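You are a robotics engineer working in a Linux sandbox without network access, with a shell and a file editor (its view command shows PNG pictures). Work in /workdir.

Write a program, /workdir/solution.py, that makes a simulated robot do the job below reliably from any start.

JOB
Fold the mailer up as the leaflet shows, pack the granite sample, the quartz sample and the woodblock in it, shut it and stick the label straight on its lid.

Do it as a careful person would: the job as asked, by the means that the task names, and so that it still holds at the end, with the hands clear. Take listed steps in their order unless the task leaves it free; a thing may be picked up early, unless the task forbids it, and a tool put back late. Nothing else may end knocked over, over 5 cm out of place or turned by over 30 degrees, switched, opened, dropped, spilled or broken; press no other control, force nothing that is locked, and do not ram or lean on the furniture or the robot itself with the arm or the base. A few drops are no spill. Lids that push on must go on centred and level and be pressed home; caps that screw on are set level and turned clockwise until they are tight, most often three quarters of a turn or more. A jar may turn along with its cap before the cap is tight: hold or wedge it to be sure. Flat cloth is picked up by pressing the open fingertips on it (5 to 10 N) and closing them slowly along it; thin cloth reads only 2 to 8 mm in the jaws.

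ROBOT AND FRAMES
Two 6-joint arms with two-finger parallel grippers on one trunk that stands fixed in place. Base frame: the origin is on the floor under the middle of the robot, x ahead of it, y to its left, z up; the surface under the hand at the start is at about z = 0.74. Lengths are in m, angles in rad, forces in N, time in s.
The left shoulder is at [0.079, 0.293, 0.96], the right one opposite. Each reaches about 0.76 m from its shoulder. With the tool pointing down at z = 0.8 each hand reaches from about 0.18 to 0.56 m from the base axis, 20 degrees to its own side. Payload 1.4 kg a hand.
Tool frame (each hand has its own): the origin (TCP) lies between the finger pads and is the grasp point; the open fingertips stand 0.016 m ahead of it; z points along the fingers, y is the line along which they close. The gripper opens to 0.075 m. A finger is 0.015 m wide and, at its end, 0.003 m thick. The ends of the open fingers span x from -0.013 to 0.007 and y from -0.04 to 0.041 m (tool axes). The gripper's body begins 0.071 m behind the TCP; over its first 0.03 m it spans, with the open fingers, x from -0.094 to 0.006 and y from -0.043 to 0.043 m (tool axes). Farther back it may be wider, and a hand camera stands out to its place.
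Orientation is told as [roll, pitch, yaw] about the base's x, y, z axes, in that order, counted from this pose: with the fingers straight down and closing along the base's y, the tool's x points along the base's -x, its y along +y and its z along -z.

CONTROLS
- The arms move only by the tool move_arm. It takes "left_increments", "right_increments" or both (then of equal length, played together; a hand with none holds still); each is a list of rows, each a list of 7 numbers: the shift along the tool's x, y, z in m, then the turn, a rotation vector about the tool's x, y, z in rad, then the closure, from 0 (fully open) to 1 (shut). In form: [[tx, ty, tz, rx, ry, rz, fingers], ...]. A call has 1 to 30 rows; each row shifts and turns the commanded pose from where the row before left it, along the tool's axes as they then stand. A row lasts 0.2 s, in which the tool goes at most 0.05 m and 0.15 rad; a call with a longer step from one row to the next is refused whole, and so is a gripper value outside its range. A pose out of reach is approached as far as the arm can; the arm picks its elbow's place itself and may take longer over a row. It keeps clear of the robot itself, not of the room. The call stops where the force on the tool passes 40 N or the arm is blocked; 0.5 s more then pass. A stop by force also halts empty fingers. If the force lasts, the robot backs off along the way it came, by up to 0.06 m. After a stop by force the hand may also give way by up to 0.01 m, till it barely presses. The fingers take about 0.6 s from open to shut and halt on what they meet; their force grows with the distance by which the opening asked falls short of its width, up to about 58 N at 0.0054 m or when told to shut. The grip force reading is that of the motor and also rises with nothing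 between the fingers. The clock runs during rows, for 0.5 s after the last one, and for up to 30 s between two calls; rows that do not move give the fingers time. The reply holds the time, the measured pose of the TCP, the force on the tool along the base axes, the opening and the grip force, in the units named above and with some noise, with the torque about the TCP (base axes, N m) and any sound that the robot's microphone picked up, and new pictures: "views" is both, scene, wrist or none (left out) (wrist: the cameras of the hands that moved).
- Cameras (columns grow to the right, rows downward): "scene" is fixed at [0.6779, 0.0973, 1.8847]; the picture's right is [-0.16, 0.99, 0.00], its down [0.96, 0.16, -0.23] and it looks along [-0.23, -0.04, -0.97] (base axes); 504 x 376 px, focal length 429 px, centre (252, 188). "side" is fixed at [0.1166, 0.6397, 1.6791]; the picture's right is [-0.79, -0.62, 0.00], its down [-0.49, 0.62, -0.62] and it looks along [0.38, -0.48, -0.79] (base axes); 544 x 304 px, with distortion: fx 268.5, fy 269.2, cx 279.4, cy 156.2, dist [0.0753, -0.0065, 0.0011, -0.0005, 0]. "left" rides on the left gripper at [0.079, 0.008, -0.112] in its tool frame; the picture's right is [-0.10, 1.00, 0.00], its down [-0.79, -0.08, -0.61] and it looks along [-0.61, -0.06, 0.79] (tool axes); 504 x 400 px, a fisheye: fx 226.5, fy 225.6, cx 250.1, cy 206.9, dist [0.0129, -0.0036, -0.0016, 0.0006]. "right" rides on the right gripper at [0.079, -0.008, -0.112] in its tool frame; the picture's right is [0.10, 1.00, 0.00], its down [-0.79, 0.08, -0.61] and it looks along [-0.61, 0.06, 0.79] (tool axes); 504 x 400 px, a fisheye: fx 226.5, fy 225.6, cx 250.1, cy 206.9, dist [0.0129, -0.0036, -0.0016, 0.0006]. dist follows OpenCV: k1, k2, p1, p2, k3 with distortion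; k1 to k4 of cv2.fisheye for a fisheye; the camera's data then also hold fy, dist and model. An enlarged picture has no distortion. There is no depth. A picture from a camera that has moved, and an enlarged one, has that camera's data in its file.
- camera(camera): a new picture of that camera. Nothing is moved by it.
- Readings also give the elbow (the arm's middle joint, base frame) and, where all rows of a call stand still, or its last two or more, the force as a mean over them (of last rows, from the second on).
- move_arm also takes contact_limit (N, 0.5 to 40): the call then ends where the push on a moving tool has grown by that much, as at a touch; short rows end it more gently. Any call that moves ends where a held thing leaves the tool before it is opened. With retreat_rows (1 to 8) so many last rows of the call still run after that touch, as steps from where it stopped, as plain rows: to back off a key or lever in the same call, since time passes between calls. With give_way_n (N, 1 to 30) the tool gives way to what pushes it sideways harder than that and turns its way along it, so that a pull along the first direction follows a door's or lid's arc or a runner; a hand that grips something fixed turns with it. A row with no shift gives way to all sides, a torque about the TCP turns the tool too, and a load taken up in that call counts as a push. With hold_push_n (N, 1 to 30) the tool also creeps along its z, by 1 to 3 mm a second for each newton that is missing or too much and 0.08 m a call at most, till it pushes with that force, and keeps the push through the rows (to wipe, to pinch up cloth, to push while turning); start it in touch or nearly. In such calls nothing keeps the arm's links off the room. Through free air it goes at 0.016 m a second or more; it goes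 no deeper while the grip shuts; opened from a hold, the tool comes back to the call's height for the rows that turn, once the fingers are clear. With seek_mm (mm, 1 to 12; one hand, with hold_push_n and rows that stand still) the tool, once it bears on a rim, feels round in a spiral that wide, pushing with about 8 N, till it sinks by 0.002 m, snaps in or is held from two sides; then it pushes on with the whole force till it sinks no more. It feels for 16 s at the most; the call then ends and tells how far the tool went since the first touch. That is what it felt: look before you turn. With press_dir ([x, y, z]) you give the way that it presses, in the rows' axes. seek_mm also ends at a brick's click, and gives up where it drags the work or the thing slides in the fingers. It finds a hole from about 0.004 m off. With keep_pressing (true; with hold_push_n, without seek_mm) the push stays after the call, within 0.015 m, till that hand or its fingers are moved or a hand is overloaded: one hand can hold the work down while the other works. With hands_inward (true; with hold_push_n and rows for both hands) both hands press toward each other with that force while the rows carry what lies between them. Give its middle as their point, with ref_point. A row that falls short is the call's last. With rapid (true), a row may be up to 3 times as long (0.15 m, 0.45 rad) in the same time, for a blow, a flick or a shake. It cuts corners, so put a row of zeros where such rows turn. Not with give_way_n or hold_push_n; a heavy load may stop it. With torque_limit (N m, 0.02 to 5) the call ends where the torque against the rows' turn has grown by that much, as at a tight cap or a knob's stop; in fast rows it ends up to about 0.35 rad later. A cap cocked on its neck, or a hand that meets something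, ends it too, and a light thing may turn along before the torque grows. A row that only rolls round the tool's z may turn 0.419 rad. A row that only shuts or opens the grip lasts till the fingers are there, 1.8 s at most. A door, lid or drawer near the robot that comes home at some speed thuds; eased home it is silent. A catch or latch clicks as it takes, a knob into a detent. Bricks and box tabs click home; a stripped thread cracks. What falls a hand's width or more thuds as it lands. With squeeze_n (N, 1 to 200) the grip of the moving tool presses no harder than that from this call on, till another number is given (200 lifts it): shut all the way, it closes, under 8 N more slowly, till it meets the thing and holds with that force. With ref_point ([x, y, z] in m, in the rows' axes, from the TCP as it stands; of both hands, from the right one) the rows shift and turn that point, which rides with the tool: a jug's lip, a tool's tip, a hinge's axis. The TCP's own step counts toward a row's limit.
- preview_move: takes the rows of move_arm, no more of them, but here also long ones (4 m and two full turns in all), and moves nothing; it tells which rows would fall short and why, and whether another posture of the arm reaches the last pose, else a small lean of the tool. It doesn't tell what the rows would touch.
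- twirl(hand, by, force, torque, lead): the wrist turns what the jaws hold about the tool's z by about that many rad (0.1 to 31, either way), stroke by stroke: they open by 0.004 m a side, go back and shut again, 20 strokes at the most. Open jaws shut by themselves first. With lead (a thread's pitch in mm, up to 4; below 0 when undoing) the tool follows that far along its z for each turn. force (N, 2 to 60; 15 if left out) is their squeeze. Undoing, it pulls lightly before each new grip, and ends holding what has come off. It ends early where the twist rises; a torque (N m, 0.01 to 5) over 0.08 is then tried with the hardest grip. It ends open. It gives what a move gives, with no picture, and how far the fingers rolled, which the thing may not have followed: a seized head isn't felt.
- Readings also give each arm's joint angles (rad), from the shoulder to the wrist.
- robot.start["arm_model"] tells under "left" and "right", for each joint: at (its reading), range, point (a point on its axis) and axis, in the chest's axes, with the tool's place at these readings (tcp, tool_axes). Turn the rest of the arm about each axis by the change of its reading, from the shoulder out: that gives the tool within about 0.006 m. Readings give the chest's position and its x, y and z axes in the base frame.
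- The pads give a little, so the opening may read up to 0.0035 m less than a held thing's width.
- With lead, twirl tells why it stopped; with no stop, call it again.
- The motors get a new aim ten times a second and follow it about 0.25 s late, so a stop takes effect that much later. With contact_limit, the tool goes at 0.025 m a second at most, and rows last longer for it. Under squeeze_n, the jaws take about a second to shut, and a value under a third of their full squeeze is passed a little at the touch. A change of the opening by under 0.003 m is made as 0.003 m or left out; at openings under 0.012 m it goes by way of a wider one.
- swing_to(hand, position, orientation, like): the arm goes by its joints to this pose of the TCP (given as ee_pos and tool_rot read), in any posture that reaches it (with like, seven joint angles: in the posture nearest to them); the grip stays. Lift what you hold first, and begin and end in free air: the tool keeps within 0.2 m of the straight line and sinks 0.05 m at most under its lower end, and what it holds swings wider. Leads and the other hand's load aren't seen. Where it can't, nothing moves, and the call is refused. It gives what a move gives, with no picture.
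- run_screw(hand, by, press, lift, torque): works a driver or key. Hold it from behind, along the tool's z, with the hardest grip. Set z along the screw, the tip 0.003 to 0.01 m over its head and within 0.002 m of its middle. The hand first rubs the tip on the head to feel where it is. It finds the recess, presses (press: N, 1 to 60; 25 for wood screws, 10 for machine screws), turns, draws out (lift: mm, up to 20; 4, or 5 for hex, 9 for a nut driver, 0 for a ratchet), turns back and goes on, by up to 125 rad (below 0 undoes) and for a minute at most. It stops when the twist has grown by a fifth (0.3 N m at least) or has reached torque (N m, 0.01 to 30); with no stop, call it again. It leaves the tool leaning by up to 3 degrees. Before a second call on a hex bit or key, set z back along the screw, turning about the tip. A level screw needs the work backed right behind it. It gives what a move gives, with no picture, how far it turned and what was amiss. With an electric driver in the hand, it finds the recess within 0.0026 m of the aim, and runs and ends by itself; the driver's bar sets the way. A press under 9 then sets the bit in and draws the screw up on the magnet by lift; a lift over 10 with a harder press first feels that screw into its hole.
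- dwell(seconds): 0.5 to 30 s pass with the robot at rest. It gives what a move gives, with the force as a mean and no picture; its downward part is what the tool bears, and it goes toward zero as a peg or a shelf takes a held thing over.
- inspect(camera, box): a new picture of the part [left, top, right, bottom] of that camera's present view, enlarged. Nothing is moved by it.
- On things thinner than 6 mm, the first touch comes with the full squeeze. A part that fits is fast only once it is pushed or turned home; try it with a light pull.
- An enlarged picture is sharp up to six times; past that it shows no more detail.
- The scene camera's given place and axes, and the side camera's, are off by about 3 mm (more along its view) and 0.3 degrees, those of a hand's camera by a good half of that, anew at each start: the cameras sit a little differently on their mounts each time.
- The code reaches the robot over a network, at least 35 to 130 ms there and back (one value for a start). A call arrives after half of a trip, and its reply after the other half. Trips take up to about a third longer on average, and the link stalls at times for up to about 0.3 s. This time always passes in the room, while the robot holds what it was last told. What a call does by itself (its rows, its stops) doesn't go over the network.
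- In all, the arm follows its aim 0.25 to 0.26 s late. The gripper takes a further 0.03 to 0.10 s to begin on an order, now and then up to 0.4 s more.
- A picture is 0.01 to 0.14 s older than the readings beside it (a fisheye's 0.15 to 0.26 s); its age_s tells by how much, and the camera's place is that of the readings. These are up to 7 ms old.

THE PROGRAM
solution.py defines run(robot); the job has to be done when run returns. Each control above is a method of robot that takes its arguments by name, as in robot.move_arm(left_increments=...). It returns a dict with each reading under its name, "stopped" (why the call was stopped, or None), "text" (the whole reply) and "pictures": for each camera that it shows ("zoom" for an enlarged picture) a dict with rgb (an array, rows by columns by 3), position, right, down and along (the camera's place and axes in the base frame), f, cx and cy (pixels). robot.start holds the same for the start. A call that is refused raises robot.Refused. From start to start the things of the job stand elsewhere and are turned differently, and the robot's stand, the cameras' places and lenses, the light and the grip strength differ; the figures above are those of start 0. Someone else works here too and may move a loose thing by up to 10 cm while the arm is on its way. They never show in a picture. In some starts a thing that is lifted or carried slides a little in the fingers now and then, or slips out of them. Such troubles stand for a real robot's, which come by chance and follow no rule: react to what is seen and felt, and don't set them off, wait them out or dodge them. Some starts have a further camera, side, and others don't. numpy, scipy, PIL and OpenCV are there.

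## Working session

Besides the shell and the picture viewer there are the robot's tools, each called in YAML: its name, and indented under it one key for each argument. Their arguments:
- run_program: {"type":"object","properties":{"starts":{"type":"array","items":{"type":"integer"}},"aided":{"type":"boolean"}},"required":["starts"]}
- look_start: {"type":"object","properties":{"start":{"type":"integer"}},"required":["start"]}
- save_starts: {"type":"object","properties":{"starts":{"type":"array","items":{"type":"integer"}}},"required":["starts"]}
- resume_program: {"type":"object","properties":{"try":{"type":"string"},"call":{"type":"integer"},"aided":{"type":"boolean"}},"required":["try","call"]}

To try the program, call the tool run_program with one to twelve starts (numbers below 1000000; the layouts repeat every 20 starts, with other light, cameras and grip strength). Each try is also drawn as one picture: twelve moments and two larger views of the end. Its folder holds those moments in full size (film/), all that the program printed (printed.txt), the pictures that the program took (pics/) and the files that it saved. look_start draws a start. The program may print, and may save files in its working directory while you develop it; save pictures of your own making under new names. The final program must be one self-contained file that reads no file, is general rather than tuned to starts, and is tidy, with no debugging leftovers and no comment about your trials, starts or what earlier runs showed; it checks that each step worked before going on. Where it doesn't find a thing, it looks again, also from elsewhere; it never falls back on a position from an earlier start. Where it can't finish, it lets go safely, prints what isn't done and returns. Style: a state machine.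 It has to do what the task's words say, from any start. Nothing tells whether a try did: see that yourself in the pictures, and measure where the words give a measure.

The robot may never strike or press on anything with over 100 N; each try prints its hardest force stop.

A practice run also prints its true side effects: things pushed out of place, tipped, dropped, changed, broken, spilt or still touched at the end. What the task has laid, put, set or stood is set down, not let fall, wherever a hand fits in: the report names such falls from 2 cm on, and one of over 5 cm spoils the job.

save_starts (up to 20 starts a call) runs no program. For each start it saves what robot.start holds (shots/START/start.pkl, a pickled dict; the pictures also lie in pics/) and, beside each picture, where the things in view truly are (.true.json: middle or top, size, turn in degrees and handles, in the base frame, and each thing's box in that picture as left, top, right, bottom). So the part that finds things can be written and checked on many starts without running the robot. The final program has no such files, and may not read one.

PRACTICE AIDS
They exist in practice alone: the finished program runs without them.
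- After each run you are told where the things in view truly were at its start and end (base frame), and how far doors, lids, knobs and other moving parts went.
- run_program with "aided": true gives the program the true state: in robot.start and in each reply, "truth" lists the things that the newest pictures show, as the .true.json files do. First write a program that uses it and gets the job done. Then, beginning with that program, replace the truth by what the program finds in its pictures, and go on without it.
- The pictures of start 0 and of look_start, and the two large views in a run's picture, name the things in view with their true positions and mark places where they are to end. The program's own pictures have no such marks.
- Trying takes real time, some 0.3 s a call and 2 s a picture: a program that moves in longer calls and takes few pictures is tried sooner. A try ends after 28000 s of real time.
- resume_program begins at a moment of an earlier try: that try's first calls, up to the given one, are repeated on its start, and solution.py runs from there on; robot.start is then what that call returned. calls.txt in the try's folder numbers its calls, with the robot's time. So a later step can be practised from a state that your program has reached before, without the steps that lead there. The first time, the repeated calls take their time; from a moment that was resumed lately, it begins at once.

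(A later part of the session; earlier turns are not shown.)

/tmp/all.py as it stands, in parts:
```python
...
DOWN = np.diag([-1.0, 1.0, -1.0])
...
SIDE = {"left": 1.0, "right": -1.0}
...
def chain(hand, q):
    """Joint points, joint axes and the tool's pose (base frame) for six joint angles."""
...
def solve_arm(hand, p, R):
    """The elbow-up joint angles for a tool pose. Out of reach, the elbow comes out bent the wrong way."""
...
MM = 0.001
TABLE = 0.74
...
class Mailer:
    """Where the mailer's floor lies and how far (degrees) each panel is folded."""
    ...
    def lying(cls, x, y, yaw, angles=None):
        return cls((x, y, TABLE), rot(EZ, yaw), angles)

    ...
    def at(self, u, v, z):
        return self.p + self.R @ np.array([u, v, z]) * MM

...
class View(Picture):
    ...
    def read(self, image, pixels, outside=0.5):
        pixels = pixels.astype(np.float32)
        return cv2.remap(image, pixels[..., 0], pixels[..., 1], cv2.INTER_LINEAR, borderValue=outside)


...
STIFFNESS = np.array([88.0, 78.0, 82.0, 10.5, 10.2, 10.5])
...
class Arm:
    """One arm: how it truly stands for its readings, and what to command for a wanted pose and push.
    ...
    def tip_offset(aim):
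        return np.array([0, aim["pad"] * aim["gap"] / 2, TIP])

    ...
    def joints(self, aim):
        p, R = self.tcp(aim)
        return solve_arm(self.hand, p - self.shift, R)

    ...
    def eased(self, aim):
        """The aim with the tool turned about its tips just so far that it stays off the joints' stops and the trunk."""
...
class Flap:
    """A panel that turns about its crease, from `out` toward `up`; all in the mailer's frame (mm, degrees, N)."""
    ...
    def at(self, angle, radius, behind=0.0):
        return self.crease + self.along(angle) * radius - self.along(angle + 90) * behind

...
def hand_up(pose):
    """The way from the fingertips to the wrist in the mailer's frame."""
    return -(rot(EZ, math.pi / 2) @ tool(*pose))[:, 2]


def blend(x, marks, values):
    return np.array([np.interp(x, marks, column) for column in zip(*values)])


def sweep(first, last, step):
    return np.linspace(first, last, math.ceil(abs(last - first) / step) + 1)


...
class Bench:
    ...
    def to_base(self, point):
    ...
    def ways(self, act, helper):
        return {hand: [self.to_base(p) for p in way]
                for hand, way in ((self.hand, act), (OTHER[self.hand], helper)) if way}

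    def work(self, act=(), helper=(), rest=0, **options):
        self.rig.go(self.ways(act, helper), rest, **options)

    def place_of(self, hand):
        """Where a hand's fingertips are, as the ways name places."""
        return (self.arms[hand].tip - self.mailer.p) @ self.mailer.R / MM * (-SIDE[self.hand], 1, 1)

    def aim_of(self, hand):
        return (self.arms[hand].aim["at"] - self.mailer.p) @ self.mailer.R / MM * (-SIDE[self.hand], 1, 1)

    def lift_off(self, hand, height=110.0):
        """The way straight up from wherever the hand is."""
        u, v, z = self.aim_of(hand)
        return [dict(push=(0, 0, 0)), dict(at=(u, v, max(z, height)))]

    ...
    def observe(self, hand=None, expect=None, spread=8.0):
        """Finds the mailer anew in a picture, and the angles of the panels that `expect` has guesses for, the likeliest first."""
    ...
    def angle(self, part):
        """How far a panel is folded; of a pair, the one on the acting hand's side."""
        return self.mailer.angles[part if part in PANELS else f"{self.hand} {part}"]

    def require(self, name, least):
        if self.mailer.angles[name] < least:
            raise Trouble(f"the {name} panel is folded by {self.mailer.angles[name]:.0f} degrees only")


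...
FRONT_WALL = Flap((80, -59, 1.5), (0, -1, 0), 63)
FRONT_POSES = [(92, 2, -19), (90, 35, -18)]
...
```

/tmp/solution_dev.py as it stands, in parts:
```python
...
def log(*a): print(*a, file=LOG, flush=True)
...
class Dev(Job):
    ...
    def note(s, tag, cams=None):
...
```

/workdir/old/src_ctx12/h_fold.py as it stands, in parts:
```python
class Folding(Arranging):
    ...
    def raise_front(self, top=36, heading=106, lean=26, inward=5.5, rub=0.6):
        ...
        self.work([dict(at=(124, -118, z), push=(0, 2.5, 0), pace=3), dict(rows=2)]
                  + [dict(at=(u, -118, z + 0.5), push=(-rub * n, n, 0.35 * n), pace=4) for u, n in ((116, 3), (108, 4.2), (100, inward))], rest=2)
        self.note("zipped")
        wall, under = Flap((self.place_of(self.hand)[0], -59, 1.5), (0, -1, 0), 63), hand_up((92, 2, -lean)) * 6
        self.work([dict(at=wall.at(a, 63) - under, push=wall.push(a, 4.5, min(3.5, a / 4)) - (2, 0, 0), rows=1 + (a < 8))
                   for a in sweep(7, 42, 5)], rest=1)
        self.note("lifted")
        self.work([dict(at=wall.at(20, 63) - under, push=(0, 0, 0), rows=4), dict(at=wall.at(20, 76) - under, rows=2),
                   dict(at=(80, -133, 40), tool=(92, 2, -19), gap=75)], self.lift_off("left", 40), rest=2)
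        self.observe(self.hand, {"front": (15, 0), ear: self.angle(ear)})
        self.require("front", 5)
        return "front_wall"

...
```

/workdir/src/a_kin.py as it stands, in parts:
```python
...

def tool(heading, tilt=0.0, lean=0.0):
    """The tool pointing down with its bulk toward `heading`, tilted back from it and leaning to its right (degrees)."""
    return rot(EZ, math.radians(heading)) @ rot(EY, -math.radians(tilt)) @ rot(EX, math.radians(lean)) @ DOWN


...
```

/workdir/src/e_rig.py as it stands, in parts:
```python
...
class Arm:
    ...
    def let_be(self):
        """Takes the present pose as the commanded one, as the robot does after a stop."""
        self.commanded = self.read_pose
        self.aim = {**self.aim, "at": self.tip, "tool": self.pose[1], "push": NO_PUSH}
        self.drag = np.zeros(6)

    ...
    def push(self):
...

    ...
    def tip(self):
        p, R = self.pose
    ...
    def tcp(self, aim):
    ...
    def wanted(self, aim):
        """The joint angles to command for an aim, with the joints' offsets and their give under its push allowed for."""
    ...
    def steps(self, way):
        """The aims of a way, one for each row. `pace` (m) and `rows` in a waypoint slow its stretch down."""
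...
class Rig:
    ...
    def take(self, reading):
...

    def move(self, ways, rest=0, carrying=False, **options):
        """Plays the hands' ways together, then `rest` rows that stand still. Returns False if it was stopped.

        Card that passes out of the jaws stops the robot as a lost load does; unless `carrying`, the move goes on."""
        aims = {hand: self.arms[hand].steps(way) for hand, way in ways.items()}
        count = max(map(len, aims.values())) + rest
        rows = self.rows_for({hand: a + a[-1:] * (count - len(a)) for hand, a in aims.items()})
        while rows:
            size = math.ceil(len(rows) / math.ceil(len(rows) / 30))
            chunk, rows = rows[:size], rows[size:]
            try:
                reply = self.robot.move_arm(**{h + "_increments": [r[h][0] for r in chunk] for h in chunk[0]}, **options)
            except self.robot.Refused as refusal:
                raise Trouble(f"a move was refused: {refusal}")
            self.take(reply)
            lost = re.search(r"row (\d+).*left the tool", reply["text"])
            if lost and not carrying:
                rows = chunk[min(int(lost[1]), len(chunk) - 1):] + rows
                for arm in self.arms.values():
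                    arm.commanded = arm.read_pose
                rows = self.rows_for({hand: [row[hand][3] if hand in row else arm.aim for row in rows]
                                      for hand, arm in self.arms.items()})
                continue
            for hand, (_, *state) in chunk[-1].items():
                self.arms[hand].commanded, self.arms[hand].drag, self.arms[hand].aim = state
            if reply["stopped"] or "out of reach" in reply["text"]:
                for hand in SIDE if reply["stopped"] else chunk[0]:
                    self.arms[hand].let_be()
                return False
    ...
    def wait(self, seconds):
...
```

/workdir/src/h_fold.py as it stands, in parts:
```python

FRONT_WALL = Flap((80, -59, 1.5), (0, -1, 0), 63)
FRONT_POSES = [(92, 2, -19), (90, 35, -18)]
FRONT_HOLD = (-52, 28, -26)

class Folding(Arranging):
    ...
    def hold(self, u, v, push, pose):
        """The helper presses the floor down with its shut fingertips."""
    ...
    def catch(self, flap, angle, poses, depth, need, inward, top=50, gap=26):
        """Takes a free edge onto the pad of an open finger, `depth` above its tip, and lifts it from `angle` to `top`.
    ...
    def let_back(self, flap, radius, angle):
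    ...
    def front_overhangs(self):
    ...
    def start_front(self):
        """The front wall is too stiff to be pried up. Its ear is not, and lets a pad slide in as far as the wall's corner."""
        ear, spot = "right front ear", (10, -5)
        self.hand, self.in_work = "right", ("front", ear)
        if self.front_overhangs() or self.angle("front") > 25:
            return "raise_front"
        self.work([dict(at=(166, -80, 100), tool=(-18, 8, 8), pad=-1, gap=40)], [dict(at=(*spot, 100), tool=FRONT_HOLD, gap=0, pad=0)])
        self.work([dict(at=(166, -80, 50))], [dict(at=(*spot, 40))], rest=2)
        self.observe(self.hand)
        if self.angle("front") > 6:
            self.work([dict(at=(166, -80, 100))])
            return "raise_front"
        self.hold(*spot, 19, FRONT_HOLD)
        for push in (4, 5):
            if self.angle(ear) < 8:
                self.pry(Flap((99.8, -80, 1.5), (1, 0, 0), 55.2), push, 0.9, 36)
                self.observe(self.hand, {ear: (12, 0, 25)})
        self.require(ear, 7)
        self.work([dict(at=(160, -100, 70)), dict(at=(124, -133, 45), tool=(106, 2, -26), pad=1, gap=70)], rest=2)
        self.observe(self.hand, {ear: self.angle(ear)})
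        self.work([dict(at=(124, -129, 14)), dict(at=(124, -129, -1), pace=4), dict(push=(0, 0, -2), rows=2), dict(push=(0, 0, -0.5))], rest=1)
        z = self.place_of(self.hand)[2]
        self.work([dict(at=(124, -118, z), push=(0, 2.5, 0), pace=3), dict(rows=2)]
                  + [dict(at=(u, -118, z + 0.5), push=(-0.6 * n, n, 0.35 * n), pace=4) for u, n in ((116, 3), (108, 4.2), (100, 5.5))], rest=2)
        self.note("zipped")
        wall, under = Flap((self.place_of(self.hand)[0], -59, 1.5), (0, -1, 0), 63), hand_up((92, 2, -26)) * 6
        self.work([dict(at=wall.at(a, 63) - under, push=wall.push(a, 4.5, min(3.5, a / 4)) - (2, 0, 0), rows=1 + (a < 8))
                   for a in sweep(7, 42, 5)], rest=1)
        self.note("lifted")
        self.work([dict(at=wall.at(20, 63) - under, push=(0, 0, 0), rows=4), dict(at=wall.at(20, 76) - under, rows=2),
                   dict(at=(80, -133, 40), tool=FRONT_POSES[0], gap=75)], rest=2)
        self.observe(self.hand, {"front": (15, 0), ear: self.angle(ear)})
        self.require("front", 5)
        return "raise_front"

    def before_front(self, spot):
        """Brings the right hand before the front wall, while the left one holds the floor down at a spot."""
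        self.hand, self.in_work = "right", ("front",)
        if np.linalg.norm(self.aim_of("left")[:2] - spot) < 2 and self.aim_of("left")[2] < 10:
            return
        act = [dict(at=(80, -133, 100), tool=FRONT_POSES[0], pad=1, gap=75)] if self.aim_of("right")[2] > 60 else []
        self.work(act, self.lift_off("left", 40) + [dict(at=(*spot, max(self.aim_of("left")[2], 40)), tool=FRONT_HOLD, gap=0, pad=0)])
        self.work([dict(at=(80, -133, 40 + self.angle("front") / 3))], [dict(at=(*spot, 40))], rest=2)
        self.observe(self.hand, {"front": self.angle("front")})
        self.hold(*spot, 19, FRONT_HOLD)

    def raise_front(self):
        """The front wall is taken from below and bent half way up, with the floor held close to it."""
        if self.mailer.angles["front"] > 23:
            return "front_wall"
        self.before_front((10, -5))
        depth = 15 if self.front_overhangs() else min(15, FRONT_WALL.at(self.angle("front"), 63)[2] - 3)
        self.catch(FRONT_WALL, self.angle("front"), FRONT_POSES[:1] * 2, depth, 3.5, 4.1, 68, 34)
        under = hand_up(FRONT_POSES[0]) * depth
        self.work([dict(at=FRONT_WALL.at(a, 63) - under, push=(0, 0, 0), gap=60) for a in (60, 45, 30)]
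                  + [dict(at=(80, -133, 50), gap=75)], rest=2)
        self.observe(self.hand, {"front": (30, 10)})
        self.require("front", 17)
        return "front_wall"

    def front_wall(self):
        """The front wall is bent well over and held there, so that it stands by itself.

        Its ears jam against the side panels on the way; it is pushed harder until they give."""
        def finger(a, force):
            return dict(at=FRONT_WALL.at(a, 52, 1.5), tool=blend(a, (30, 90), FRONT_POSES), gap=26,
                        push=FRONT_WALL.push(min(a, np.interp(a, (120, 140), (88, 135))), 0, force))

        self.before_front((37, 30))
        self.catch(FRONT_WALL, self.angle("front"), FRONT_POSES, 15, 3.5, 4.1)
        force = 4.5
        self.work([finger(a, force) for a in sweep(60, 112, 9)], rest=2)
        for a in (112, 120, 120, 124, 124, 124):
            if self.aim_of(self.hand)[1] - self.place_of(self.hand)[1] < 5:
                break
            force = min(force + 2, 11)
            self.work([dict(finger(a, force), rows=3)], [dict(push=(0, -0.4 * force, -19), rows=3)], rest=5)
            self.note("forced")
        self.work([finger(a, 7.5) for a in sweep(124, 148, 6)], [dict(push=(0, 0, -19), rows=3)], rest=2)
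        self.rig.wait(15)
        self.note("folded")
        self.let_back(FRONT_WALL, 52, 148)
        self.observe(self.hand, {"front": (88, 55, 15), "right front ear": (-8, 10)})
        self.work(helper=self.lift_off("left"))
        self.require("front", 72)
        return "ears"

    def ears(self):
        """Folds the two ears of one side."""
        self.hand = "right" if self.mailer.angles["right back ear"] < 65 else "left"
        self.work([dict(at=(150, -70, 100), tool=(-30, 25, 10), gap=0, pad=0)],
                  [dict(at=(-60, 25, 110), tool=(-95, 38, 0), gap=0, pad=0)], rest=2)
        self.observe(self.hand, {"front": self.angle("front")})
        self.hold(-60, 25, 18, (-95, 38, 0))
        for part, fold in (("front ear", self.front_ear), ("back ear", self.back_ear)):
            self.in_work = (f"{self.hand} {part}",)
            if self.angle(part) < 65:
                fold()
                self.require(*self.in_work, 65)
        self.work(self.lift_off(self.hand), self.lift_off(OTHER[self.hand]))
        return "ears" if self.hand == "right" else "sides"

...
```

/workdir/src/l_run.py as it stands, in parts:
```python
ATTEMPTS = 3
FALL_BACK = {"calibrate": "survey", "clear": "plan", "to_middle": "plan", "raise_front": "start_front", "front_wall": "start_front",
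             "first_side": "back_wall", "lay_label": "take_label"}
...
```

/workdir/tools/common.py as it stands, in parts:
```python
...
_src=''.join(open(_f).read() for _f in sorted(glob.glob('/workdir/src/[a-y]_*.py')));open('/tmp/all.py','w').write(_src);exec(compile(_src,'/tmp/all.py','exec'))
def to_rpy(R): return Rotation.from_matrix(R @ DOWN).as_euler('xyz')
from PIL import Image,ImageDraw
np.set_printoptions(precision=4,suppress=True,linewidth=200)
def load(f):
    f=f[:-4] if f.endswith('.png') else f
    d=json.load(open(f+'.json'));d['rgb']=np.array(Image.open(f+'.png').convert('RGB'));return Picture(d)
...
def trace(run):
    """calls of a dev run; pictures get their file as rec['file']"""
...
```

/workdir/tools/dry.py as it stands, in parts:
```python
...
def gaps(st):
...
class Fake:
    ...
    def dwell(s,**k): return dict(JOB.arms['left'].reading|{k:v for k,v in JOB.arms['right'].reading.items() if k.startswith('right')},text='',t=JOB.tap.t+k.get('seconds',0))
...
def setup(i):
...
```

```bash
cd /workdir; cat >> tools/common.py <<'EOF'
def arm_of(rec,h):
    a=Arm.__new__(Arm);a.hand=h;a.home=solve_arm(h,np.array([0.38,0.3*SIDE[h],0.85]),DOWN);a.__dict__.update({k:x for k,x in rec['arms'][h].items() if k!='q'});return a
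def tip_of(tr,n,h):
    """aim and place (mailer frame, mm) and force after call n"""
    rec=tr[n+1];a=arm_of(rec,h);m=Mailer(*rec['mailer']);_,_,p,R=chain(h,rec['arms'][h]['q']+a.offsets);t=p+a.shift+R@a.tip_offset(a.aim)
    return (a.aim['at']-m.p)@m.R/MM,(t-m.p)@m.R/MM,-np.array(tr[n].get(h+'_mean force',tr[n].get(h+'_wrist_force',[0,0,0])))@m.R
EOF
cat > /tmp/z.py <<'EOF'
exec(open('/workdir/tools/common.py').read())
np.set_printoptions(precision=0)
for d in sorted(glob.glob('/workdir/runs/05[68]_*')):
    L=open(d+'/log.txt').read();tr=None
    for n in re.findall(r'zipped #(\d+)',L)[:1]:
        tr=tr or trace(d);n=int(n);o=[]
        for k in (n-4,n-2,n-1):
            a,p,F=tip_of(tr,k,'right');o.append('%s z%.1f F%.1f'%((p-a).round().astype(int),p[2],F[2]))
        print(d[-9:],' | '.join(o))
EOF
python3 /tmp/z.py
```

```text
6_start21 [ 0 -2 -1] z43.6 F0.4 | [ 0 -1  5] z3.7 F-4.0 | [12 -1  1] z4.8 F0.1
6_start22 [ 1 -1 -1] z44.2 F0.5 | [ 3 -2  3] z1.9 F-7.2 | [11 -2 -2] z0.7 F0.8
6_start25 [ 2 -1  1] z45.7 F0.1 | [ 4 -1  6] z4.6 F-7.2 | [10  0 -1] z4.5 F0.7
6_start26 [ 0  5 -2] z43.4 F0.8 | [1 3 4] z3.3 F-4.7 | [12  2 -1] z3.2 F1.1
6_start27 [ 1 -1 -3] z42.1 F0.5 | [3 0 3] z2.2 F-3.7 | [10  2 -1] z1.2 F-0.2
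6_start32 [ 1 -1  0] z44.7 F0.2 | [ 2 -1  5] z4.3 F-9.2 | [13  2  0] z4.8 F-0.1
6_start36 [ 1 -1  0] z44.9 F0.1 | [ 1 -1  2] z1.4 F-4.2 | [9 1 0] z2.0 F1.0
8_start40 [0 2 0] z45.2 F0.4 | [0 2 4] z3.0 F-8.4 | [15  4  0] z4.0 F0.2
8_start41 [ 1 -1 -3] z42.5 F-0.0 | [2 0 4] z2.7 F-5.4 | [9 0 0] z3.6 F0.8
8_start42 [  7 -11   0] z44.9 F0.5 | [  8 -13   4] z3.2 F-7.1 | [-37  33  28] z31.8 F-0.4
8_start45 [-1  0  1] z45.7 F0.5 | [2 1 5] z3.8 F-9.9 | [12  0 -1] z3.7 F0.8
8_start46 [ 4 -3  2] z46.6 F0.1 | [ 7 -5  6] z4.7 F-4.1 | [13 -2  6] z11.1 F0.0
8_start48 [ 2 -1 -1] z43.8 F0.5 | [4 1 4] z2.5 F-8.2 | [13  2 -1] z2.4 F0.8
8_start49 [  7 -11   2] z47.2 F0.3 | [ 10 -12   4] z2.7 F-4.9 | [11 -2  5] z8.2 F0.8
8_start51 [2 0 0] z45.3 F0.5 | [ 4 -2  4] z2.7 F-6.8 | [12  2  1] z3.7 F0.6
```

```bash
cd /workdir; cat > /tmp/z.py <<'EOF'
exec(open('/workdir/tools/common.py').read())
np.set_printoptions(precision=1)
for d in sorted(glob.glob('/workdir/runs/058_*')):
    tr=trace(d)
    for h in ('right',):
        M=[];T=[]
        for n,r in tr.items():
            if r['call']=='camera' and 'arms' in r and r['opts']['camera']==h and np.any(r['arms'][h]['offsets']) and not np.any(r['arms'][h]['aim']['push']):
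                a=arm_of(r,h);e=a.eased(a.aim);m=np.degrees(r['arms'][h]['q']+a.offsets-a.joints(e))
                _,_,p,R=chain(h,r['arms'][h]['q']+a.offsets);t=p+a.shift+R@a.tip_offset(a.aim)
                if np.linalg.norm(t-a.aim['at'])<0.02: M.append(m);T.append((t-a.aim['at'])*1000)
        print(d[-2:],h[0],len(M),np.median(M,0),np.std(M,0),np.median(T,0),np.std(T,0))
EOF
python3 /tmp/z.py
```

```text
40 r 29 [ 0.  -0.5 -0.  -0.2  0.3  0. ] [0.3 0.6 0.4 0.5 0.5 0.3] [2.6 0.8 2.7] [2.6 1.9 3.9]
41 r 21 [ 0.1 -0.1 -0.   0.1  0.   0.1] [0.1 0.2 0.3 0.3 0.2 0.1] [-0.6  0.4  0.7] [0.9 1.5 2. ]
42 r 15 [ 0.1 -0.1  0.3  2.7 -1.4 -0. ] [0.2 0.6 0.4 0.5 0.6 0.3] [-10.9  -5.4   0.1] [2.9 2.  1.6]
43 r 13 [ 0.2 -0.3  0.1  0.1  0.2  0.1] [0.2 0.2 0.4 0.3 0.1 0.2] [-1.3  0.2  1. ] [1.3 1.8 1.5]
44 r 22 [ 0.1  0.  -0.4  0.1  0.   0. ] [0.2 0.8 0.5 1.  0.6 0.3] [0.5 0.5 0.3] [3.7 2.2 4.4]
45 r 20 [ 0.  -0.2  0.  -0.   0.2 -0.1] [0.2 0.3 0.4 0.4 0.4 0.2] [0.1 0.5 0.6] [3.  1.2 2.5]
46 r 36 [-0.  -0.2 -0.1  1.6 -0.9 -0.4] [0.1 0.6 0.8 1.2 0.6 0.3] [-5.6 -2.7  0.7] [3.7 2.5 1.5]
48 r 19 [ 0.1 -0.2  0.3 -0.5  0.5  0. ] [0.2 0.4 0.4 0.5 0.5 0.2] [0.8 0.6 0.1] [2.2 1.6 2.6]
49 r 23 [ 0.1  0.  -0.  -0.1  0.1 -0. ] [0.2 0.8 0.8 1.8 0.8 0.3] [-0.2 -0.2 -0.1] [6.1 3.1 3.5]
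51 r 22 [ 0.1 -0.3  0.1  0.2  0.  -0. ] [0.2 0.2 0.4 0.3 0.2 0.2] [-1.2 -0.5  0.5] [1.4 1.6 1.6]
```

```bash
cd /workdir; cat > /tmp/z.py <<'EOF'
exec(open('/workdir/tools/common.py').read())
np.set_printoptions(precision=1)
for d in sys.argv[1:]:
    tr=trace(d);h='right';o=[]
    for n,r in tr.items():
        if r['call']=='camera' and 'arms' in r and r['opts']['camera']==h and not np.any(r['arms'][h]['aim']['push']):
            a=arm_of(r,h);e=a.eased(a.aim);m=np.degrees(r['arms'][h]['q']+a.offsets-a.joints(e));o.append('%d:%.1f,%.1f'%(n,m[3],m[4]))
    print(d,' '.join(o))
    for n,r in tr.items():
        for l in r['text'].split('\n'):
            if r['call']=='move_arm' and not l.startswith(("t:", "left_", "right_", "chest")) and 'stops so far' not in l and l.strip(): print('  ',n,l[:230])
EOF
python3 /tmp/z.py 058_start42 058_start46 058_start49 | cut -c1-420 | head -30
```

```text
058_start42 25:-0.1,0.2 27:-0.1,-0.2 29:0.0,-0.1 31:-0.3,0.1 33:0.3,-0.1 35:-0.2,-0.1 47:0.6,-0.2 52:2.7,-0.1 56:2.2,-0.4 61:2.6,-0.2 63:2.8,-1.4 70:2.7,-1.6 72:2.7,-1.6 80:2.1,-0.2 83:2.8,-1.3 90:2.7,-1.5 92:2.7,-1.5 100:2.1,-0.4 103:2.9,-1.5 110:2.2,-1.7 112:2.2,-1.7
   1 left joints allow a turn about the tool's z of: [2.094, -2.269]
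   1 right joints allow a turn about the tool's z of: [2.269, -2.094]
   2 left joints allow a turn about the tool's z of: [2.094, -2.269]
   2 right joints allow a turn about the tool's z of: [2.269, -2.094]
   4 left joints allow a turn about the tool's z of: [2.094, -2.269]
   4 right joints allow a turn about the tool's z of: [2.269, -2.094]
   6 left joints allow a turn about the tool's z of: [2.094, -2.269]
   6 right joints allow a turn about the tool's z of: [2.269, -2.094]
   7 left joints allow a turn about the tool's z of: [2.094, -2.269]
   7 right joints allow a turn about the tool's z of: [2.269, -2.094]
   10 left joints allow a turn about the tool's z of: [2.094, -2.269]
   10 right joints allow a turn about the tool's z of: [2.269, -2.094]
   11 left joints allow a turn about the tool's z of: [2.793, -1.396]
   13 left joints allow a turn about the tool's z of: [2.618, -1.571]
   15 left joints allow a turn about the tool's z of: [1.571, -2.618]
   17 left joints allow a turn about the tool's z of: [0.873, -3.316]
   19 left joints allow a turn about the tool's z of: [1.047, -3.142]
   21 left joints allow a turn about the tool's z of: [1.92, -2.269]
   23 left joints allow a turn about the tool's z of: [2.094, -2.269]
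   24 right joints allow a turn about the tool's z of: [1.396, -2.793]
   26 right joints allow a turn about the tool's z of: [1.571, -2.618]
   28 right joints allow a turn about the tool's z of: [2.618, -1.571]
   30 right joints allow a turn about the tool's z of: [3.316, -0.873]
   32 right joints allow a turn about the tool's z of: [3.142, -1.047]
   34 right joints allow a turn about the tool's z of: [2.269, -1.92]
   36 right joints allow a turn about the tool's z of: [2.269, -2.094]
   40 left joints allow a turn about the tool's z of: [2.094, -2.269]
   40 right joints allow a turn about the tool's z of: [2.269, -2.094]
   41 left joints allow a turn about the tool's z of: [2.094, -2.269]Traceback (most recent call last):
  File "/tmp/z.py", line 11, in <module>
    if r['call']=='move_arm' and not l.startswith(("t:", "left_", "right_", "chest")) and 'stops so far' not in l and l.strip(): print('  ',n,l[:230])
                                                                                                                                 ~~~~~^^^^^^^^^^^^^^^^
BrokenPipeError: [Errno 32] Broken pipe
```

```bash
cd /workdir; sed -i "s/and 'stops so far' not in l/and 'stops so far' not in l and 'joints allow' not in l/" /tmp/z.py; python3 /tmp/z.py 058_start46 058_start49 | cut -c1-620 | head -30; sed -n '/^48/,/^53/p' runs/058_start42/calls.txt | cut -c1-200 | head; grep -n -A8 "== to_middle" runs/058_start42/log.txt | cut -c1-200
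```

```text
058_start46 25:-0.6,-0.2 27:-0.5,0.1 29:0.1,-0.2 31:-0.8,0.1 33:0.0,0.0 35:0.0,-0.1 67:-0.4,0.2 73:-0.3,0.3 76:0.0,0.0 90:0.3,-0.3 96:-0.2,0.5 98:0.0,0.2 104:-0.2,0.1 106:-0.2,-0.0 112:-0.1,-0.0 114:-0.6,0.0 118:2.7,-0.9 120:2.6,-0.6 126:2.5,-0.9 128:2.4,-0.8 134:2.2,-1.2 138:2.2,-0.9 143:2.4,-0.7 145:1.0,-1.2 152:1.5,-1.6 154:1.5,-1.6 162:1.6,-0.8 165:1.3,-1.4 172:1.5,-1.2 177:2.0,-1.6 181:1.4,-1.4 202:2.8,-1.1 205:2.8,-1.0 213:2.2,-0.9 219:1.3,-1.4 240:3.1,-1.2 243:3.1,-1.2 250:2.7,-0.5 255:1.9,-0.6 260:0.9,-1.3 281:2.6,-1.6 284:2.6,-1.6
   74 the right forearm leant on something, up to 14 N
   74 stopped in row 7 (right hand): the arm was blocked; the commanded pose is now the measured one
   116 stopped in row 22 (right hand): the arm was blocked (hand on something outside); the commanded pose is now the measured one
058_start49 25:-0.8,0.2 27:0.3,-0.0 29:-0.4,0.1 31:0.0,0.3 33:0.5,0.1 35:-0.4,-0.0 47:-0.2,0.2 53:-0.7,0.2 55:-0.3,-0.2 59:3.7,-0.5 61:3.0,-0.8 66:2.5,-0.8 70:2.9,-0.8 75:3.6,-0.7 77:3.4,-1.9 83:-0.0,-0.1 91:-1.2,0.6 94:-0.3,0.6 101:0.0,0.2 105:0.2,0.1 109:-0.0,0.0 117:-0.8,1.0 122:-1.1,1.2 126:-0.1,-0.0 133:-1.9,0.6 139:-1.4,0.8 142:-2.2,0.6 147:-1.9,1.6 151:-0.0,0.0
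   57 stopped in row 20 (right hand): the arm was blocked (hand on something outside); the commanded pose is now the measured one
   81 stopped in row 8 (left hand): the force on the tool passed its limit at 40 N (the readings are from after the stop); the commanded pose is now the measured one
   107 stopped in row 16 (left hand): the force on the tool passed its limit at 40 N (the readings are from after the stop); the commanded pose is now the measured one
   124 stopped in row 17 (left hand): the force on the tool passed its limit at 40 N (the readings are from after the stop); the commanded pose is now the measured one
   149 stopped in row 16 (left hand): the force on the tool passed its limit at 40 N (the readings are from after the stop); the commanded pose is now the measured one
48 76.4 s move_arm
49 80.4 s move_arm
50 82.1 s move_arm
51 84.2 s move_arm
52 84.3 s camera
53 85.5 s dwell
8:== to_middle #45 t69
9-  look #47 right n=386  pose err [-1.3  0.9 -0.3] -0.3 tilt 0
10-   TEXT #50 stopped in row 3 (right hand): the arm was blocked (hand on something outside); the commanded pose is now the measured one
11-slid
12-  look #52 right n=455  pose err [-0.8 -1.1 -1. ] -0.3 tilt 0
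13-  stroke (0.414 0.061 -70) -> (0.395 0.050 -90) miss [-0.2  5.7] 2.7
14-== start_front #53 t86
15-  look #56 right n=312  pose err [-0.1 -0.8 -0.7] -0.5 tilt 0
16-hold l [10 -5  5] d[-1  4  3] F[ -1   0 -23] w0.0/40
```

```bash
cd /workdir; cat > /tmp/z.py <<'EOF'
exec(open('/workdir/tools/common.py').read())
np.set_printoptions(precision=1)
for d,n in (('058_start42',50),('058_start46',74),('058_start46',116),('058_start49',57),('058_start49',81),('058_start49',107),('058_start49',124),('058_start42',47),('058_start42',53)):
    r=trace(d)[n]
    for h in ('right',):
        q=np.delete(np.array(r[h+'_joint angles']),2);P,A,p,R=chain(h,q)
        F,T=-np.array(r[h+'_wrist_force']),-np.array(r[h+'_ft_torque'])
        print(d,n,h,F,T,np.degrees((np.cross(A,p-P)@F+A@T)/STIFFNESS))
print(trace('058_start42')[50]['text'])
EOF
python3 /tmp/z.py 2>&1 | cut -c1-200
```

```text
058_start42 50 right [-0.8 -0.4  0.5] [-0.   0.1 -0. ] [ 0.   0.   0.2  1.3 -0.2 -0. ]
058_start46 74 right [ 0.7  0.2 -1.1] [ 0.  0. -0.] [-0.1  0.3  0.1 -0.7  0.1  0.1]
058_start46 116 right [-0.3 -0.7  0.3] [0. 0. 0.] [-0.1  0.   0.1  0.8  0.  -0.1]
058_start49 57 right [-0.7 -0.   0.6] [-0.  0.  0.] [ 0.1 -0.1  0.1  0.6 -0.5 -0. ]
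058_start49 81 right [-0.6  0.6 -0.6] [ 0.  0. -0.] [ 0.2  0.1  0.  -0.1 -1.1  0.2]
058_start49 107 right [ 0.6 -0.  -0.4] [-0. -0.  0.] [-0.1  0.1 -0.  -0.4  0.5 -0.2]
058_start49 124 right [ 0.7  0.9 -0.4] [-0. -0.  0.] [ 0.  -0.  -0.2 -1.3 -0.1 -0.4]
Traceback (most recent call last):
  File "/tmp/z.py", line 6, in <module>
    q=np.delete(np.array(r[h+'_joint angles']),2);P,A,p,R=chain(h,q)
                         ~^^^^^^^^^^^^^^^^^^^
KeyError: 'right_joint angles'
```

```bash
cd /workdir; cat > solution.py <<'EOF'
import numpy as np
def run(robot):
    def show(t,r): print(t,[np.round(r[h+'_ee_pos'],4).tolist()+np.round(np.degrees(r[h+'_tool_rot']),1).tolist() for h in ('right','left')])
    show('start',robot.start)
    show('dwell',robot.dwell(seconds=1))
    z=[0,0,0,0,0,0,1]
    show('zero',robot.move_arm(right_increments=[z]*3,left_increments=[z]*3))
    u=[0,0,-0.02,0,0,0,1]
    r=robot.move_arm(right_increments=[u]*3+[z]*3,left_increments=[u]*3+[z]*3);show('up',r)
    print(robot.preview_move(right_increments=[z])['text'][:300])
    p,o=np.round(r['right_ee_pos'],3).tolist(),np.round(r['right_tool_rot'],2).tolist()
    print('goal',p,np.degrees(o))
    for k in range(3):
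        r=robot.swing_to(hand='right',position=p,orientation=o,like=list(r['right_joint angles']));show('swing t%.1f'%r['t'],r)
    print([l for l in r['text'].split('\n') if not l.startswith(('left_','right_','chest'))])
    r=robot.move_arm(right_increments=[u,[0,0,0.02,0,0,0,1],z,z]);show('updown',r)
    p[2]+=0.05;r=robot.swing_to(hand='right',position=p,orientation=o,like=list(r['right_joint angles']));show('swing t%.1f'%r['t'],r)
    r=robot.move_arm(right_increments=[z,z,z]);show('zero',r)
EOF
```

```text
(no output)
```

resume_program:
  try: "058_start42"
  call: 50

```text
start 42: the program ran to its end; ended at 93 s after 10 calls; force stops 0; side effects: none; picture: runs/059_start42/film.png
truly, at the start (base frame, m): mailer middle [0.415, 0.061, 0.741], turned -70.0 degrees; granite sample middle [0.54, 0.474, 0.749], turned 45.0 degrees; mailer inside top [0.418, 0.063, 0.743], turned -70.0 degrees; quartz sample middle [0.612, 0.324, 0.749], turned 15.0 degrees; woodblock middle [0.342, -0.261, 0.749], turned -23.0 degrees; label middle [0.596, -0.253, 0.815], turned -88.0 degrees; mailer right front ear middle [0.373, -0.088, 0.741], turned to -0.0 degrees (shut 90.0, open 0.0); mailer front wall middle [0.33, 0.031, 0.741], turned to 0.0 degrees (shut 90.0, open 0.0); mailer right outer wall middle [0.46, -0.066, 0.741], turned to -0.0 degrees (shut 90.0, open 0.0); mailer right wall top middle [0.472, -0.099, 0.741], turned to 0.0 degrees (shut 90.0, open 0.0); mailer right inner wall middle [0.484, -0.131, 0.741], turned to 0.0 degrees (shut 90.0, open 0.0); mailer right back ear middle [0.541, -0.027, 0.741], turned to 0.0 degrees (shut 90.0, open 0.0); mailer left front ear middle [0.288, 0.15, 0.741], turned to -0.0 degrees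 (shut 90.0, open 0.0); mailer back wall middle [0.5, 0.092, 0.741], turned to -0.0 degrees (shut 90.0, open 0.0); mailer left outer wall middle [0.369, 0.188, 0.741], turned to -0.0 degrees (shut 90.0, open 0.0); mailer left inner wall middle [0.345, 0.253, 0.741], turned to 0.0 degrees (shut 90.0, open 0.0)
truly, at the end (base frame, m): mailer middle [0.396, 0.055, 0.742], turned -87.0 degrees; granite sample middle [0.54, 0.474, 0.749], turned 45.0 degrees; mailer inside top [0.4, 0.055, 0.743], turned -87.0 degrees; quartz sample middle [0.612, 0.324, 0.749], turned 15.0 degrees; woodblock middle [0.342, -0.261, 0.749], turned -23.0 degrees; label middle [0.596, -0.253, 0.815], turned -88.0 degrees; mailer left front ear middle [0.3, 0.177, 0.742], turned to 0.1 degrees (shut 90.0, open 0.0); mailer front wall middle [0.306, 0.051, 0.742], turned to 0.0 degrees (shut 90.0, open 0.0); mailer right wall top middle [0.404, -0.115, 0.742], turned to 0.7 degrees (shut 90.0, open 0.0); mailer right outer wall middle [0.402, -0.08, 0.741], turned to -0.0 degrees (shut 90.0, open 0.0); mailer left outer wall middle [0.389, 0.19, 0.742], turned to 0.0 degrees (shut 90.0, open 0.0); mailer right inner wall middle [0.406, -0.149, 0.742], turned to 0.0 degrees (shut 90.0, open 0.0); mailer right front ear middle [0.313, -0.075, 0.742], turned to 0.0 degrees (shut 90.0, open 0.0); mailer left wall top middle [0.387, 0.225, 0.742], turned to -0.0 degrees (shut 90.0, open 0.0); mailer left inner wall middle [0.386, 0.259, 0.742], turned to -0.0 degrees (shut 90.0, open 0.0); mailer right back ear middle [0.491, -0.067, 0.742], turned to 0.0 degrees (shut 90.0, open 0.0)
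truly, parts that move: mailer right front ear turns from 90 (shut) to 0 (open) degrees: -0 at the start, -0 to -0 on the way, 0 at the end; mailer front wall turns from 90 (shut) to 0 (open) degrees: 0 at the start, 0 to 0 on the way, 0 at the end; mailer right outer wall turns from 90 (shut) to 0 (open) degrees: -0 at the start, -0 to 0.1 on the way, -0 at the end; mailer right wall top turns from 90 (shut) to 0 (open) degrees: 0 at the start, 0 to 0.8 on the way, 0.7 at the end; mailer right inner wall turns from 90 (shut) to 0 (open) degrees: 0 at the start, 0 to 0 on the way, 0 at the end; mailer right back ear turns from 90 (shut) to 0 (open) degrees: 0 at the start, 0 to 0 on the way, 0 at the end; mailer left front ear turns from 90 (shut) to 0 (open) degrees: -0 at the start, -0 to 0.1 on the way, 0.1 at the end; mailer back wall turns from 90 (shut) to 0 (open) degrees: -0 at the start, -0 to -0 on the way, -0 at the end
start [[0.3976, -0.0912, 0.759, 2.7, -23.0, 11.8], [0.3055, 0.131, 0.7605, 1.1, -2.1, -16.4]]
dwell [[0.3933, -0.0937, 0.7578, 2.3, -21.8, 12.0], [0.3071, 0.1318, 0.7606, 1.5, -2.5, -16.4]]
zero [[0.3933, -0.0938, 0.7578, 2.3, -21.8, 12.0], [0.3071, 0.1319, 0.7606, 1.5, -2.5, -16.4]]
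up [[0.3692, -0.1047, 0.81, 1.9, -20.5, 12.5], [0.3036, 0.1329, 0.8168, 1.6, -2.4, -16.5]]
every row is in reach
goal [0.369, -0.105, 0.81] [  1.71887339 -20.62648062  12.60507149]
swing t87.6 [[0.3692, -0.1053, 0.8098, 1.9, -20.4, 12.4], [0.3036, 0.1329, 0.8168, 1.6, -2.4, -16.5]]
swing t88.4 [[0.3692, -0.1053, 0.8098, 1.9, -20.5, 12.4], [0.3036, 0.1329, 0.8168, 1.6, -2.4, -16.5]]
swing t89.2 [[0.3692, -0.1053, 0.8098, 1.9, -20.5, 12.4], [0.3036, 0.1329, 0.8168, 1.6, -2.4, -16.5]]
['t: 89.2', 'stops so far: 1']
updown [[0.3698, -0.1059, 0.8121, 1.9, -20.6, 12.4], [0.3037, 0.1329, 0.8168, 1.6, -2.4, -16.5]]
swing t91.5 [[0.3691, -0.1062, 0.8584, 1.8, -20.4, 12.6], [0.3037, 0.1328, 0.8168, 1.6, -2.4, -16.6]]
zero [[0.3686, -0.1059, 0.8583, 1.8, -20.3, 12.6], [0.3037, 0.1328, 0.8169, 1.6, -2.4, -16.6]]
```

```bash
cd /workdir; python3 - <<'EOF'
def sub(f,a,b,n=1):
    s=open(f).read(); assert s.count(a)>=1,(f,a[:60]); open(f,'w').write(s.replace(a,b) if n==0 else s.replace(a,b,n))
E='src/e_rig.py'
sub(E,'''        self.commanded = self.read_pose
        self.aim = {**self.aim, "at": self.tip''','''        self.commanded, self.in_step = self.read_pose, False
        self.aim = {**self.aim, "at": self.tip''')
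sub(E,'''    def move(self, ways, rest=0, carrying=False, **options):''','''    def get_in_step(self, hand):
        """Rows are steps from the robot's commanded pose, which is only roughly known after a stop; a swing sets it anew."""
        arm = self.arms[hand]
        p, R = arm.commanded
        try:
            self.take(self.robot.swing_to(hand=hand, position=p.tolist(), orientation=to_rpy(R).tolist(),
                                          like=list(arm.reading[hand + "_joint angles"])))
            arm.in_step = True
        except self.robot.Refused:
            pass

    def move(self, ways, rest=0, carrying=False, **options):''')
sub(E,'''        aims = {hand: self.arms[hand].steps(way) for hand, way in ways.items()}
        count =''','''        for hand, arm in self.arms.items():
            if not arm.in_step and not np.any(arm.aim["push"]) and arm.aim["gap"] > arm.width - 0.001 and arm.tip[2] > TABLE + 0.085:
                self.get_in_step(hand)
        aims = {hand: self.arms[hand].steps(way) for hand, way in ways.items()}
        count =''')
sub(E,'''            self.take(reply)
            lost =''','''            self.take(reply)
            if reply["stopped"]:
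                self.wait(1.0)
            lost =''')
sub(E,'''                    arm.commanded = arm.read_pose
''','''                    arm.commanded, arm.in_step = arm.read_pose, False
''')
sub('src/a_kin.py','''def tool(''','''def to_rpy(R):
    return Rotation.from_matrix(R @ DOWN).as_euler("xyz")


def tool(''')
EOF
python3 tools/build.py; cat > /tmp/h.py <<'EOF'
import sys;sys.argv=['x']
src=open('/workdir/tools/dry.py').read().split("if __name__")[0];exec(src)
job=setup(2)
for place in ((0.395,0.05,-90),(0.37,0.12,-98),(0.395,0.0,-90)):
  job.mailer=Mailer.lying(*place[:2],math.radians(place[2]));job.hand='right';out=[]
  R,L=job.arms['right'],job.arms['left']
  def cmd(a,pt):
    aim=a.eased({'pad':0,'gap':0,'push':np.zeros(3),**job.to_base(pt)});return (*chain(a.hand,a.wanted(aim))[2:],aim['gap']),(*a.tcp(aim),aim['gap'])
  for u,v in ((37,30),(37,-5),(55,-5),(55,10),(70,-5),(70,10),(70,25)):
    best=[]
    for pose in ((-52,28,-26),(-70,36,-20),(-40,25,-35),(-90,38,-10),(-60,36,-30)):
      try:
        l=cmd(L,dict(at=(u,v,7),tool=pose,push=(0,0,-19)))
        g=[gaps({'left':l[k],'right':cmd(R,dict(at=FRONT_WALL.at(a,63)-hand_up(FRONT_POSES[0])*15,tool=FRONT_POSES[0],pad=1,gap=gp,push=FRONT_WALL.push(a,4,3.5)))[k]}) for a,gp in ((15,75),(40,55),(65,34)) for k in (0,1)]
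        best.append((round(min(min(x['hh'],x['ml']*3,x['caml']) for x in g)),pose))
      except Exception as e: pass
    out.append(((u,v),best[0][0],max(best)))
  print(place,out)
EOF
python3 /tmp/h.py
```

```text
(0.395, 0.05, -90) [((37, 30), 20, (20, (-52, 28, -26))), ((37, -5), 7, (17, (-40, 25, -35))), ((55, -5), -5, (10, (-40, 25, -35))), ((55, 10), 3, (15, (-40, 25, -35))), ((70, -5), -14, (0, (-40, 25, -35))), ((70, 10), -6, (6, (-40, 25, -35))), ((70, 25), -1, (10, (-40, 25, -35)))]
(0.37, 0.12, -98) [((37, 30), 24, (24, (-52, 28, -26))), ((37, -5), 9, (17, (-40, 25, -35))), ((55, -5), 1, (11, (-40, 25, -35))), ((55, 10), 9, (16, (-40, 25, -35))), ((70, -5), -5, (4, (-60, 36, -30))), ((70, 10), 3, (9, (-40, 25, -35))), ((70, 25), 8, (14, (-40, 25, -35)))]
(0.395, 0.0, -90) [((37, 30), 14, (14, (-52, 28, -26))), ((37, -5), 6, (14, (-40, 25, -35))), ((55, -5), -5, (11, (-40, 25, -35))), ((55, 10), 8, (9, (-40, 25, -35))), ((70, -5), -11, (2, (-40, 25, -35))), ((70, 10), 2, (7, (-40, 25, -35))), ((70, 25), 9, (9, (-52, 28, -26)))]
```

```bash
cd /workdir; for d in runs/056_*; do echo "${d: -2}: $(awk '/^== front_wall/{p=1} /^== ears/{p=0} p' $d/log.txt | grep -E "^(caught|forced|folded|failed)|stopped in" | sed -E 's/.*stopped in row ([0-9]+) \(([lr]).*(40 N|blocked|left the tool).*/STOP\1\2/; s/^(....).*fron=([0-9]+).*\| +\[ *([-0-9.]+) +([-0-9.]+) .*\] ([-0-9.]+) tilt (.*)/\1\2(\4,\5,t\6)/' | cut -c1-40| head -9 | tr '\n' ' ')"; done;  for d in runs/058_*; do echo "${d: -2}: $(awk '/^== raise_front/{p=1} /^== (front_wall|start_front)/{p=0} p' $d/log.txt | grep -E "^(caught|forced|folded|failed)|stopped in" | sed -E 's/.*stopped in row ([0-9]+) \(([lr]).*(40 N|blocked|left the tool).*/STOP\1\2/; s/^(....).*fron=([0-9]+).*\| +\[ *([-0-9.]+) +([-0-9.]+) .*\] ([-0-9.]+)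 tilt (.*)/\1\2(\4,\5,t\6)/' | cut -c1-40| head -9 | tr '\n' ' ')"; done
```

```text
20: 
21: STOP15l failed #91 t152 r [  79 -106   21] d[-1  STOP14l failed #108 t182 r [  83 -106   24] d[0  STOP14l failed #125 t212 r [  84 -106   24] d[0  
22: caught #74 t128 r [ 79 -95  36] d[-4  8  forced #77 t133 r [ 80 -41  50] d[-4 -9  forced #79 t136 r [ 80 -34  47] d[-4 -4  folded #82 t153 r [ 80 -16  30] d[-1 -1  
23: caught #61 t97 r [ 79 -95  36] d[-1  5 - folded #65 t117 r [ 80 -16  30] d[-4  3  
25: caught #103 t182 r [ 79 -95  37] d[-4  7 forced #106 t187 r [ 80 -41  50] d[ -2 - forced #108 t190 r [ 80 -34  47] d[-3 -4 folded #111 t207 r [ 80 -16  30] d[-2 -2 
26: caught #153 t272 r [ 79 -95  37] d[-6  5 forced #156 t277 r [ 80 -41  50] d[-4 -7 forced #158 t279 r [ 80 -34  47] d[-4 -2 folded #161 t297 r [ 80 -16  30] d[-2  2 
27: caught #132 t222 r [ 79 -95  38] d[-5  5 forced #135 t227 r [ 80 -41  50] d[-5 -6 forced #137 t229 r [ 80 -34  47] d[-6  0 folded #140 t246 r [ 80 -16  30] d[-4  4 
28: 
30: caught #127 t219 r [ 79 -95  36] d[ 4  1 folded #131 t239 r [ 80 -16  30] d[ 0 -4 
32: caught #85 t143 r [ 79 -95  38] d[-3  5  forced #88 t148 r [ 80 -41  50] d[-3 -7  STOP5l failed #90 t150 r [ 75 -41  48] d[1 4 1] caught #118 t198 r [ 79 -90  39] d[ 2 10 STOP2l failed #121 t202 r [ 81 -39  52] d[-1  0 caught #142 t239 r [ 79 -87  41] d[ 3  7 folded #146 t259 r [ 80 -16  30] d[1 0 3 
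36: caught #116 t201 r [ 79 -95  36] d[-5  4 forced #119 t206 r [ 80 -41  50] d[-2 -6 forced #121 t208 r [ 80 -34  47] d[-3 -2 STOP3l failed #123 t209 r [ 78 -30  48] d[0 0 0 STOP13r caught #150 t258 r [ 79 -87  41] d[ 7 -4 forced #153 t264 r [ 80 -41  50] d[0 0 4 folded #156 t281 r [ 80 -16  30] d[3 0 6 
39: 
40: STOP17l failed #111 t189 r [ 83 -96  20] d[-1  0 STOP16l failed #136 t233 r [ 80 -95  15] d[0 0 0 STOP16l failed #174 t297 r [ 79 -98  18] d[0 0 0 
41: caught #91 t149 r [ 79 -78  48] d[-1 -2  
42: 
43: caught #69 t117 r [ 79 -78  46] d[ 2 -6  
44: STOP27l failed #100 t167 r [  83 -102   30] d[1  STOP15l failed #113 t191 r [  82 -101   13] d[-1 STOP19l failed #132 t226 r [ 82 -96  25] d[1 1 0 
45: STOP16l failed #101 t176 r [ 77 -99  15] d[0 0 0 STOP16l failed #118 t206 r [  80 -101   14] d[0  STOP16l failed #143 t249 r [ 77 -99  15] d[0 0 0 
46: caught #175 t303 r [ 80 -80  53] d[  8 - 
48: STOP16l failed #84 t139 r [ 80 -96  15] d[-1  0  STOP16l failed #108 t181 r [  80 -100   15] d[0  STOP15l failed #132 t222 r [  79 -101   13] d[-1 
49: STOP16l failed #108 t182 r [  81 -102   17] d[0  STOP17l failed #125 t212 r [  82 -101   25] d[-1 STOP16l failed #150 t255 r [  80 -101   20] d[0  
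51: caught #93 t155 r [ 79 -78  46] d[ 1  2  
```

```bash
cd /workdir; python3 - <<'EOF'
def sub(f,a,b,n=1):
    s=open(f).read(); assert s.count(a)>=1,(f,a[:60]); open(f,'w').write(s.replace(a,b) if n==0 else s.replace(a,b,n))
H='src/h_fold.py'
s=open(H).read()
a=s.index('    def before_front('); b=s.index('    def ears(self)')
s=s[:a]+'''    def front_wall(self):
        """The front wall is taken from below, bent well over and held there, so that it stands by itself.

        Its ears jam against the side panels on the way; it is pushed harder until they give."""
        def finger(a, force, radius=49):
            return dict(at=wall.at(a, radius, 1.5), push=wall.push(a, 0, force), tool=blend(a, (30, 90), poses), gap=26)

        def braced(force):
            return [dict(push=(0, -0.7 * force, -19), rows=2)]

        wall, poses, spot = Flap((80, -59, 1.5), (0, -1, 0), 63), [(92, 2, -19), (90, 35, -18)], (37, 30)
        self.hand, self.in_work = "right", ("front",)
        if self.aim_of("right")[2] > 60:
            self.work([dict(at=(80, -133, 100), tool=poses[0], pad=1, gap=75)], [dict(at=(*spot, 100), tool=FRONT_HOLD, gap=0, pad=0)])
            self.work([dict(at=(80, -133, 40 + self.angle("front") / 2))], [dict(at=(*spot, 40))], rest=2)
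            self.observe(self.hand)
        self.hold(*spot, 19, FRONT_HOLD)
        aim, force = 96, 4.5
        depth = 15 if self.front_overhangs() else min(15, wall.at(self.angle("front"), 63)[2] - 3)
        self.work(helper=braced(force))
        self.catch(wall, self.angle("front"), poses, depth, 3.5, 4.1)
        self.work([finger(a, force) for a in sweep(60, aim, 9)], rest=2)
        for _ in range(12):
            _, v, z = self.place_of(self.hand) - wall.crease
            reached = math.degrees(math.atan2(z, -v))
            if reached > 122:
                break
            aim, force = reached + 10, np.clip(force + 0.15 * (aim - reached), 4.5, 10)
            self.work([dict(finger(aim, force), rows=2)], braced(force), rest=2)
            self.note("forced %.1f" % force)
        self.work([finger(a, 7.5, 52) for a in sweep(132, 148, 6)], braced(2), rest=2)
        self.rig.wait(15)
        self.note("folded")
        self.let_back(wall, 52, 148)
        self.observe(self.hand, {"front": (88, 55, 15), "right front ear": (-8, 10)})
        self.work(helper=self.lift_off("left"))
        self.require("front", 72)
        return "ears"

'''+s[b:]
s=s.replace('''FRONT_WALL = Flap((80, -59, 1.5), (0, -1, 0), 63)
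FRONT_POSES = [(92, 2, -19), (90, 35, -18)]
''','').replace('return "raise_front"','return "front_wall"')
open(H,'w').write(s)
sub(H,'''dict(at=(80, -133, 40), tool=FRONT_POSES[0], gap=75)], rest=2)''','''dict(at=(80, -133, 40), tool=(92, 2, -19), gap=75)], self.lift_off("left", 40), rest=2)''')
sub(H,'''dict(push=(0, 0, -0.5))], rest=1)''','''dict(push=(0, 0, -0.5))],
                  [dict(push=(1.5, -3, -19))], rest=1)''')
sub(H,'''dict(at=wall.at(20, 76) - under, rows=2),
                   dict(at=(80, -133, 40), tool=(92, 2, -19), gap=75)], self.lift_off("left", 40), rest=2)''','''dict(at=wall.at(20, 76) - under, rows=2),
                   dict(at=(80, -133, 40), tool=(92, 2, -19), gap=75)], [dict(rows=4)] + self.lift_off("left", 40), rest=2)''')
sub('src/l_run.py','"raise_front": "start_front", ','')
EOF
sed -i 's/^def to_rpy.*//' tools/common.py; python3 tools/build.py; timeout 550 python3 tools/dry.py 2 stop=ears 2>&1 | cut -c1-200
```

```text
-- 2
 89
```

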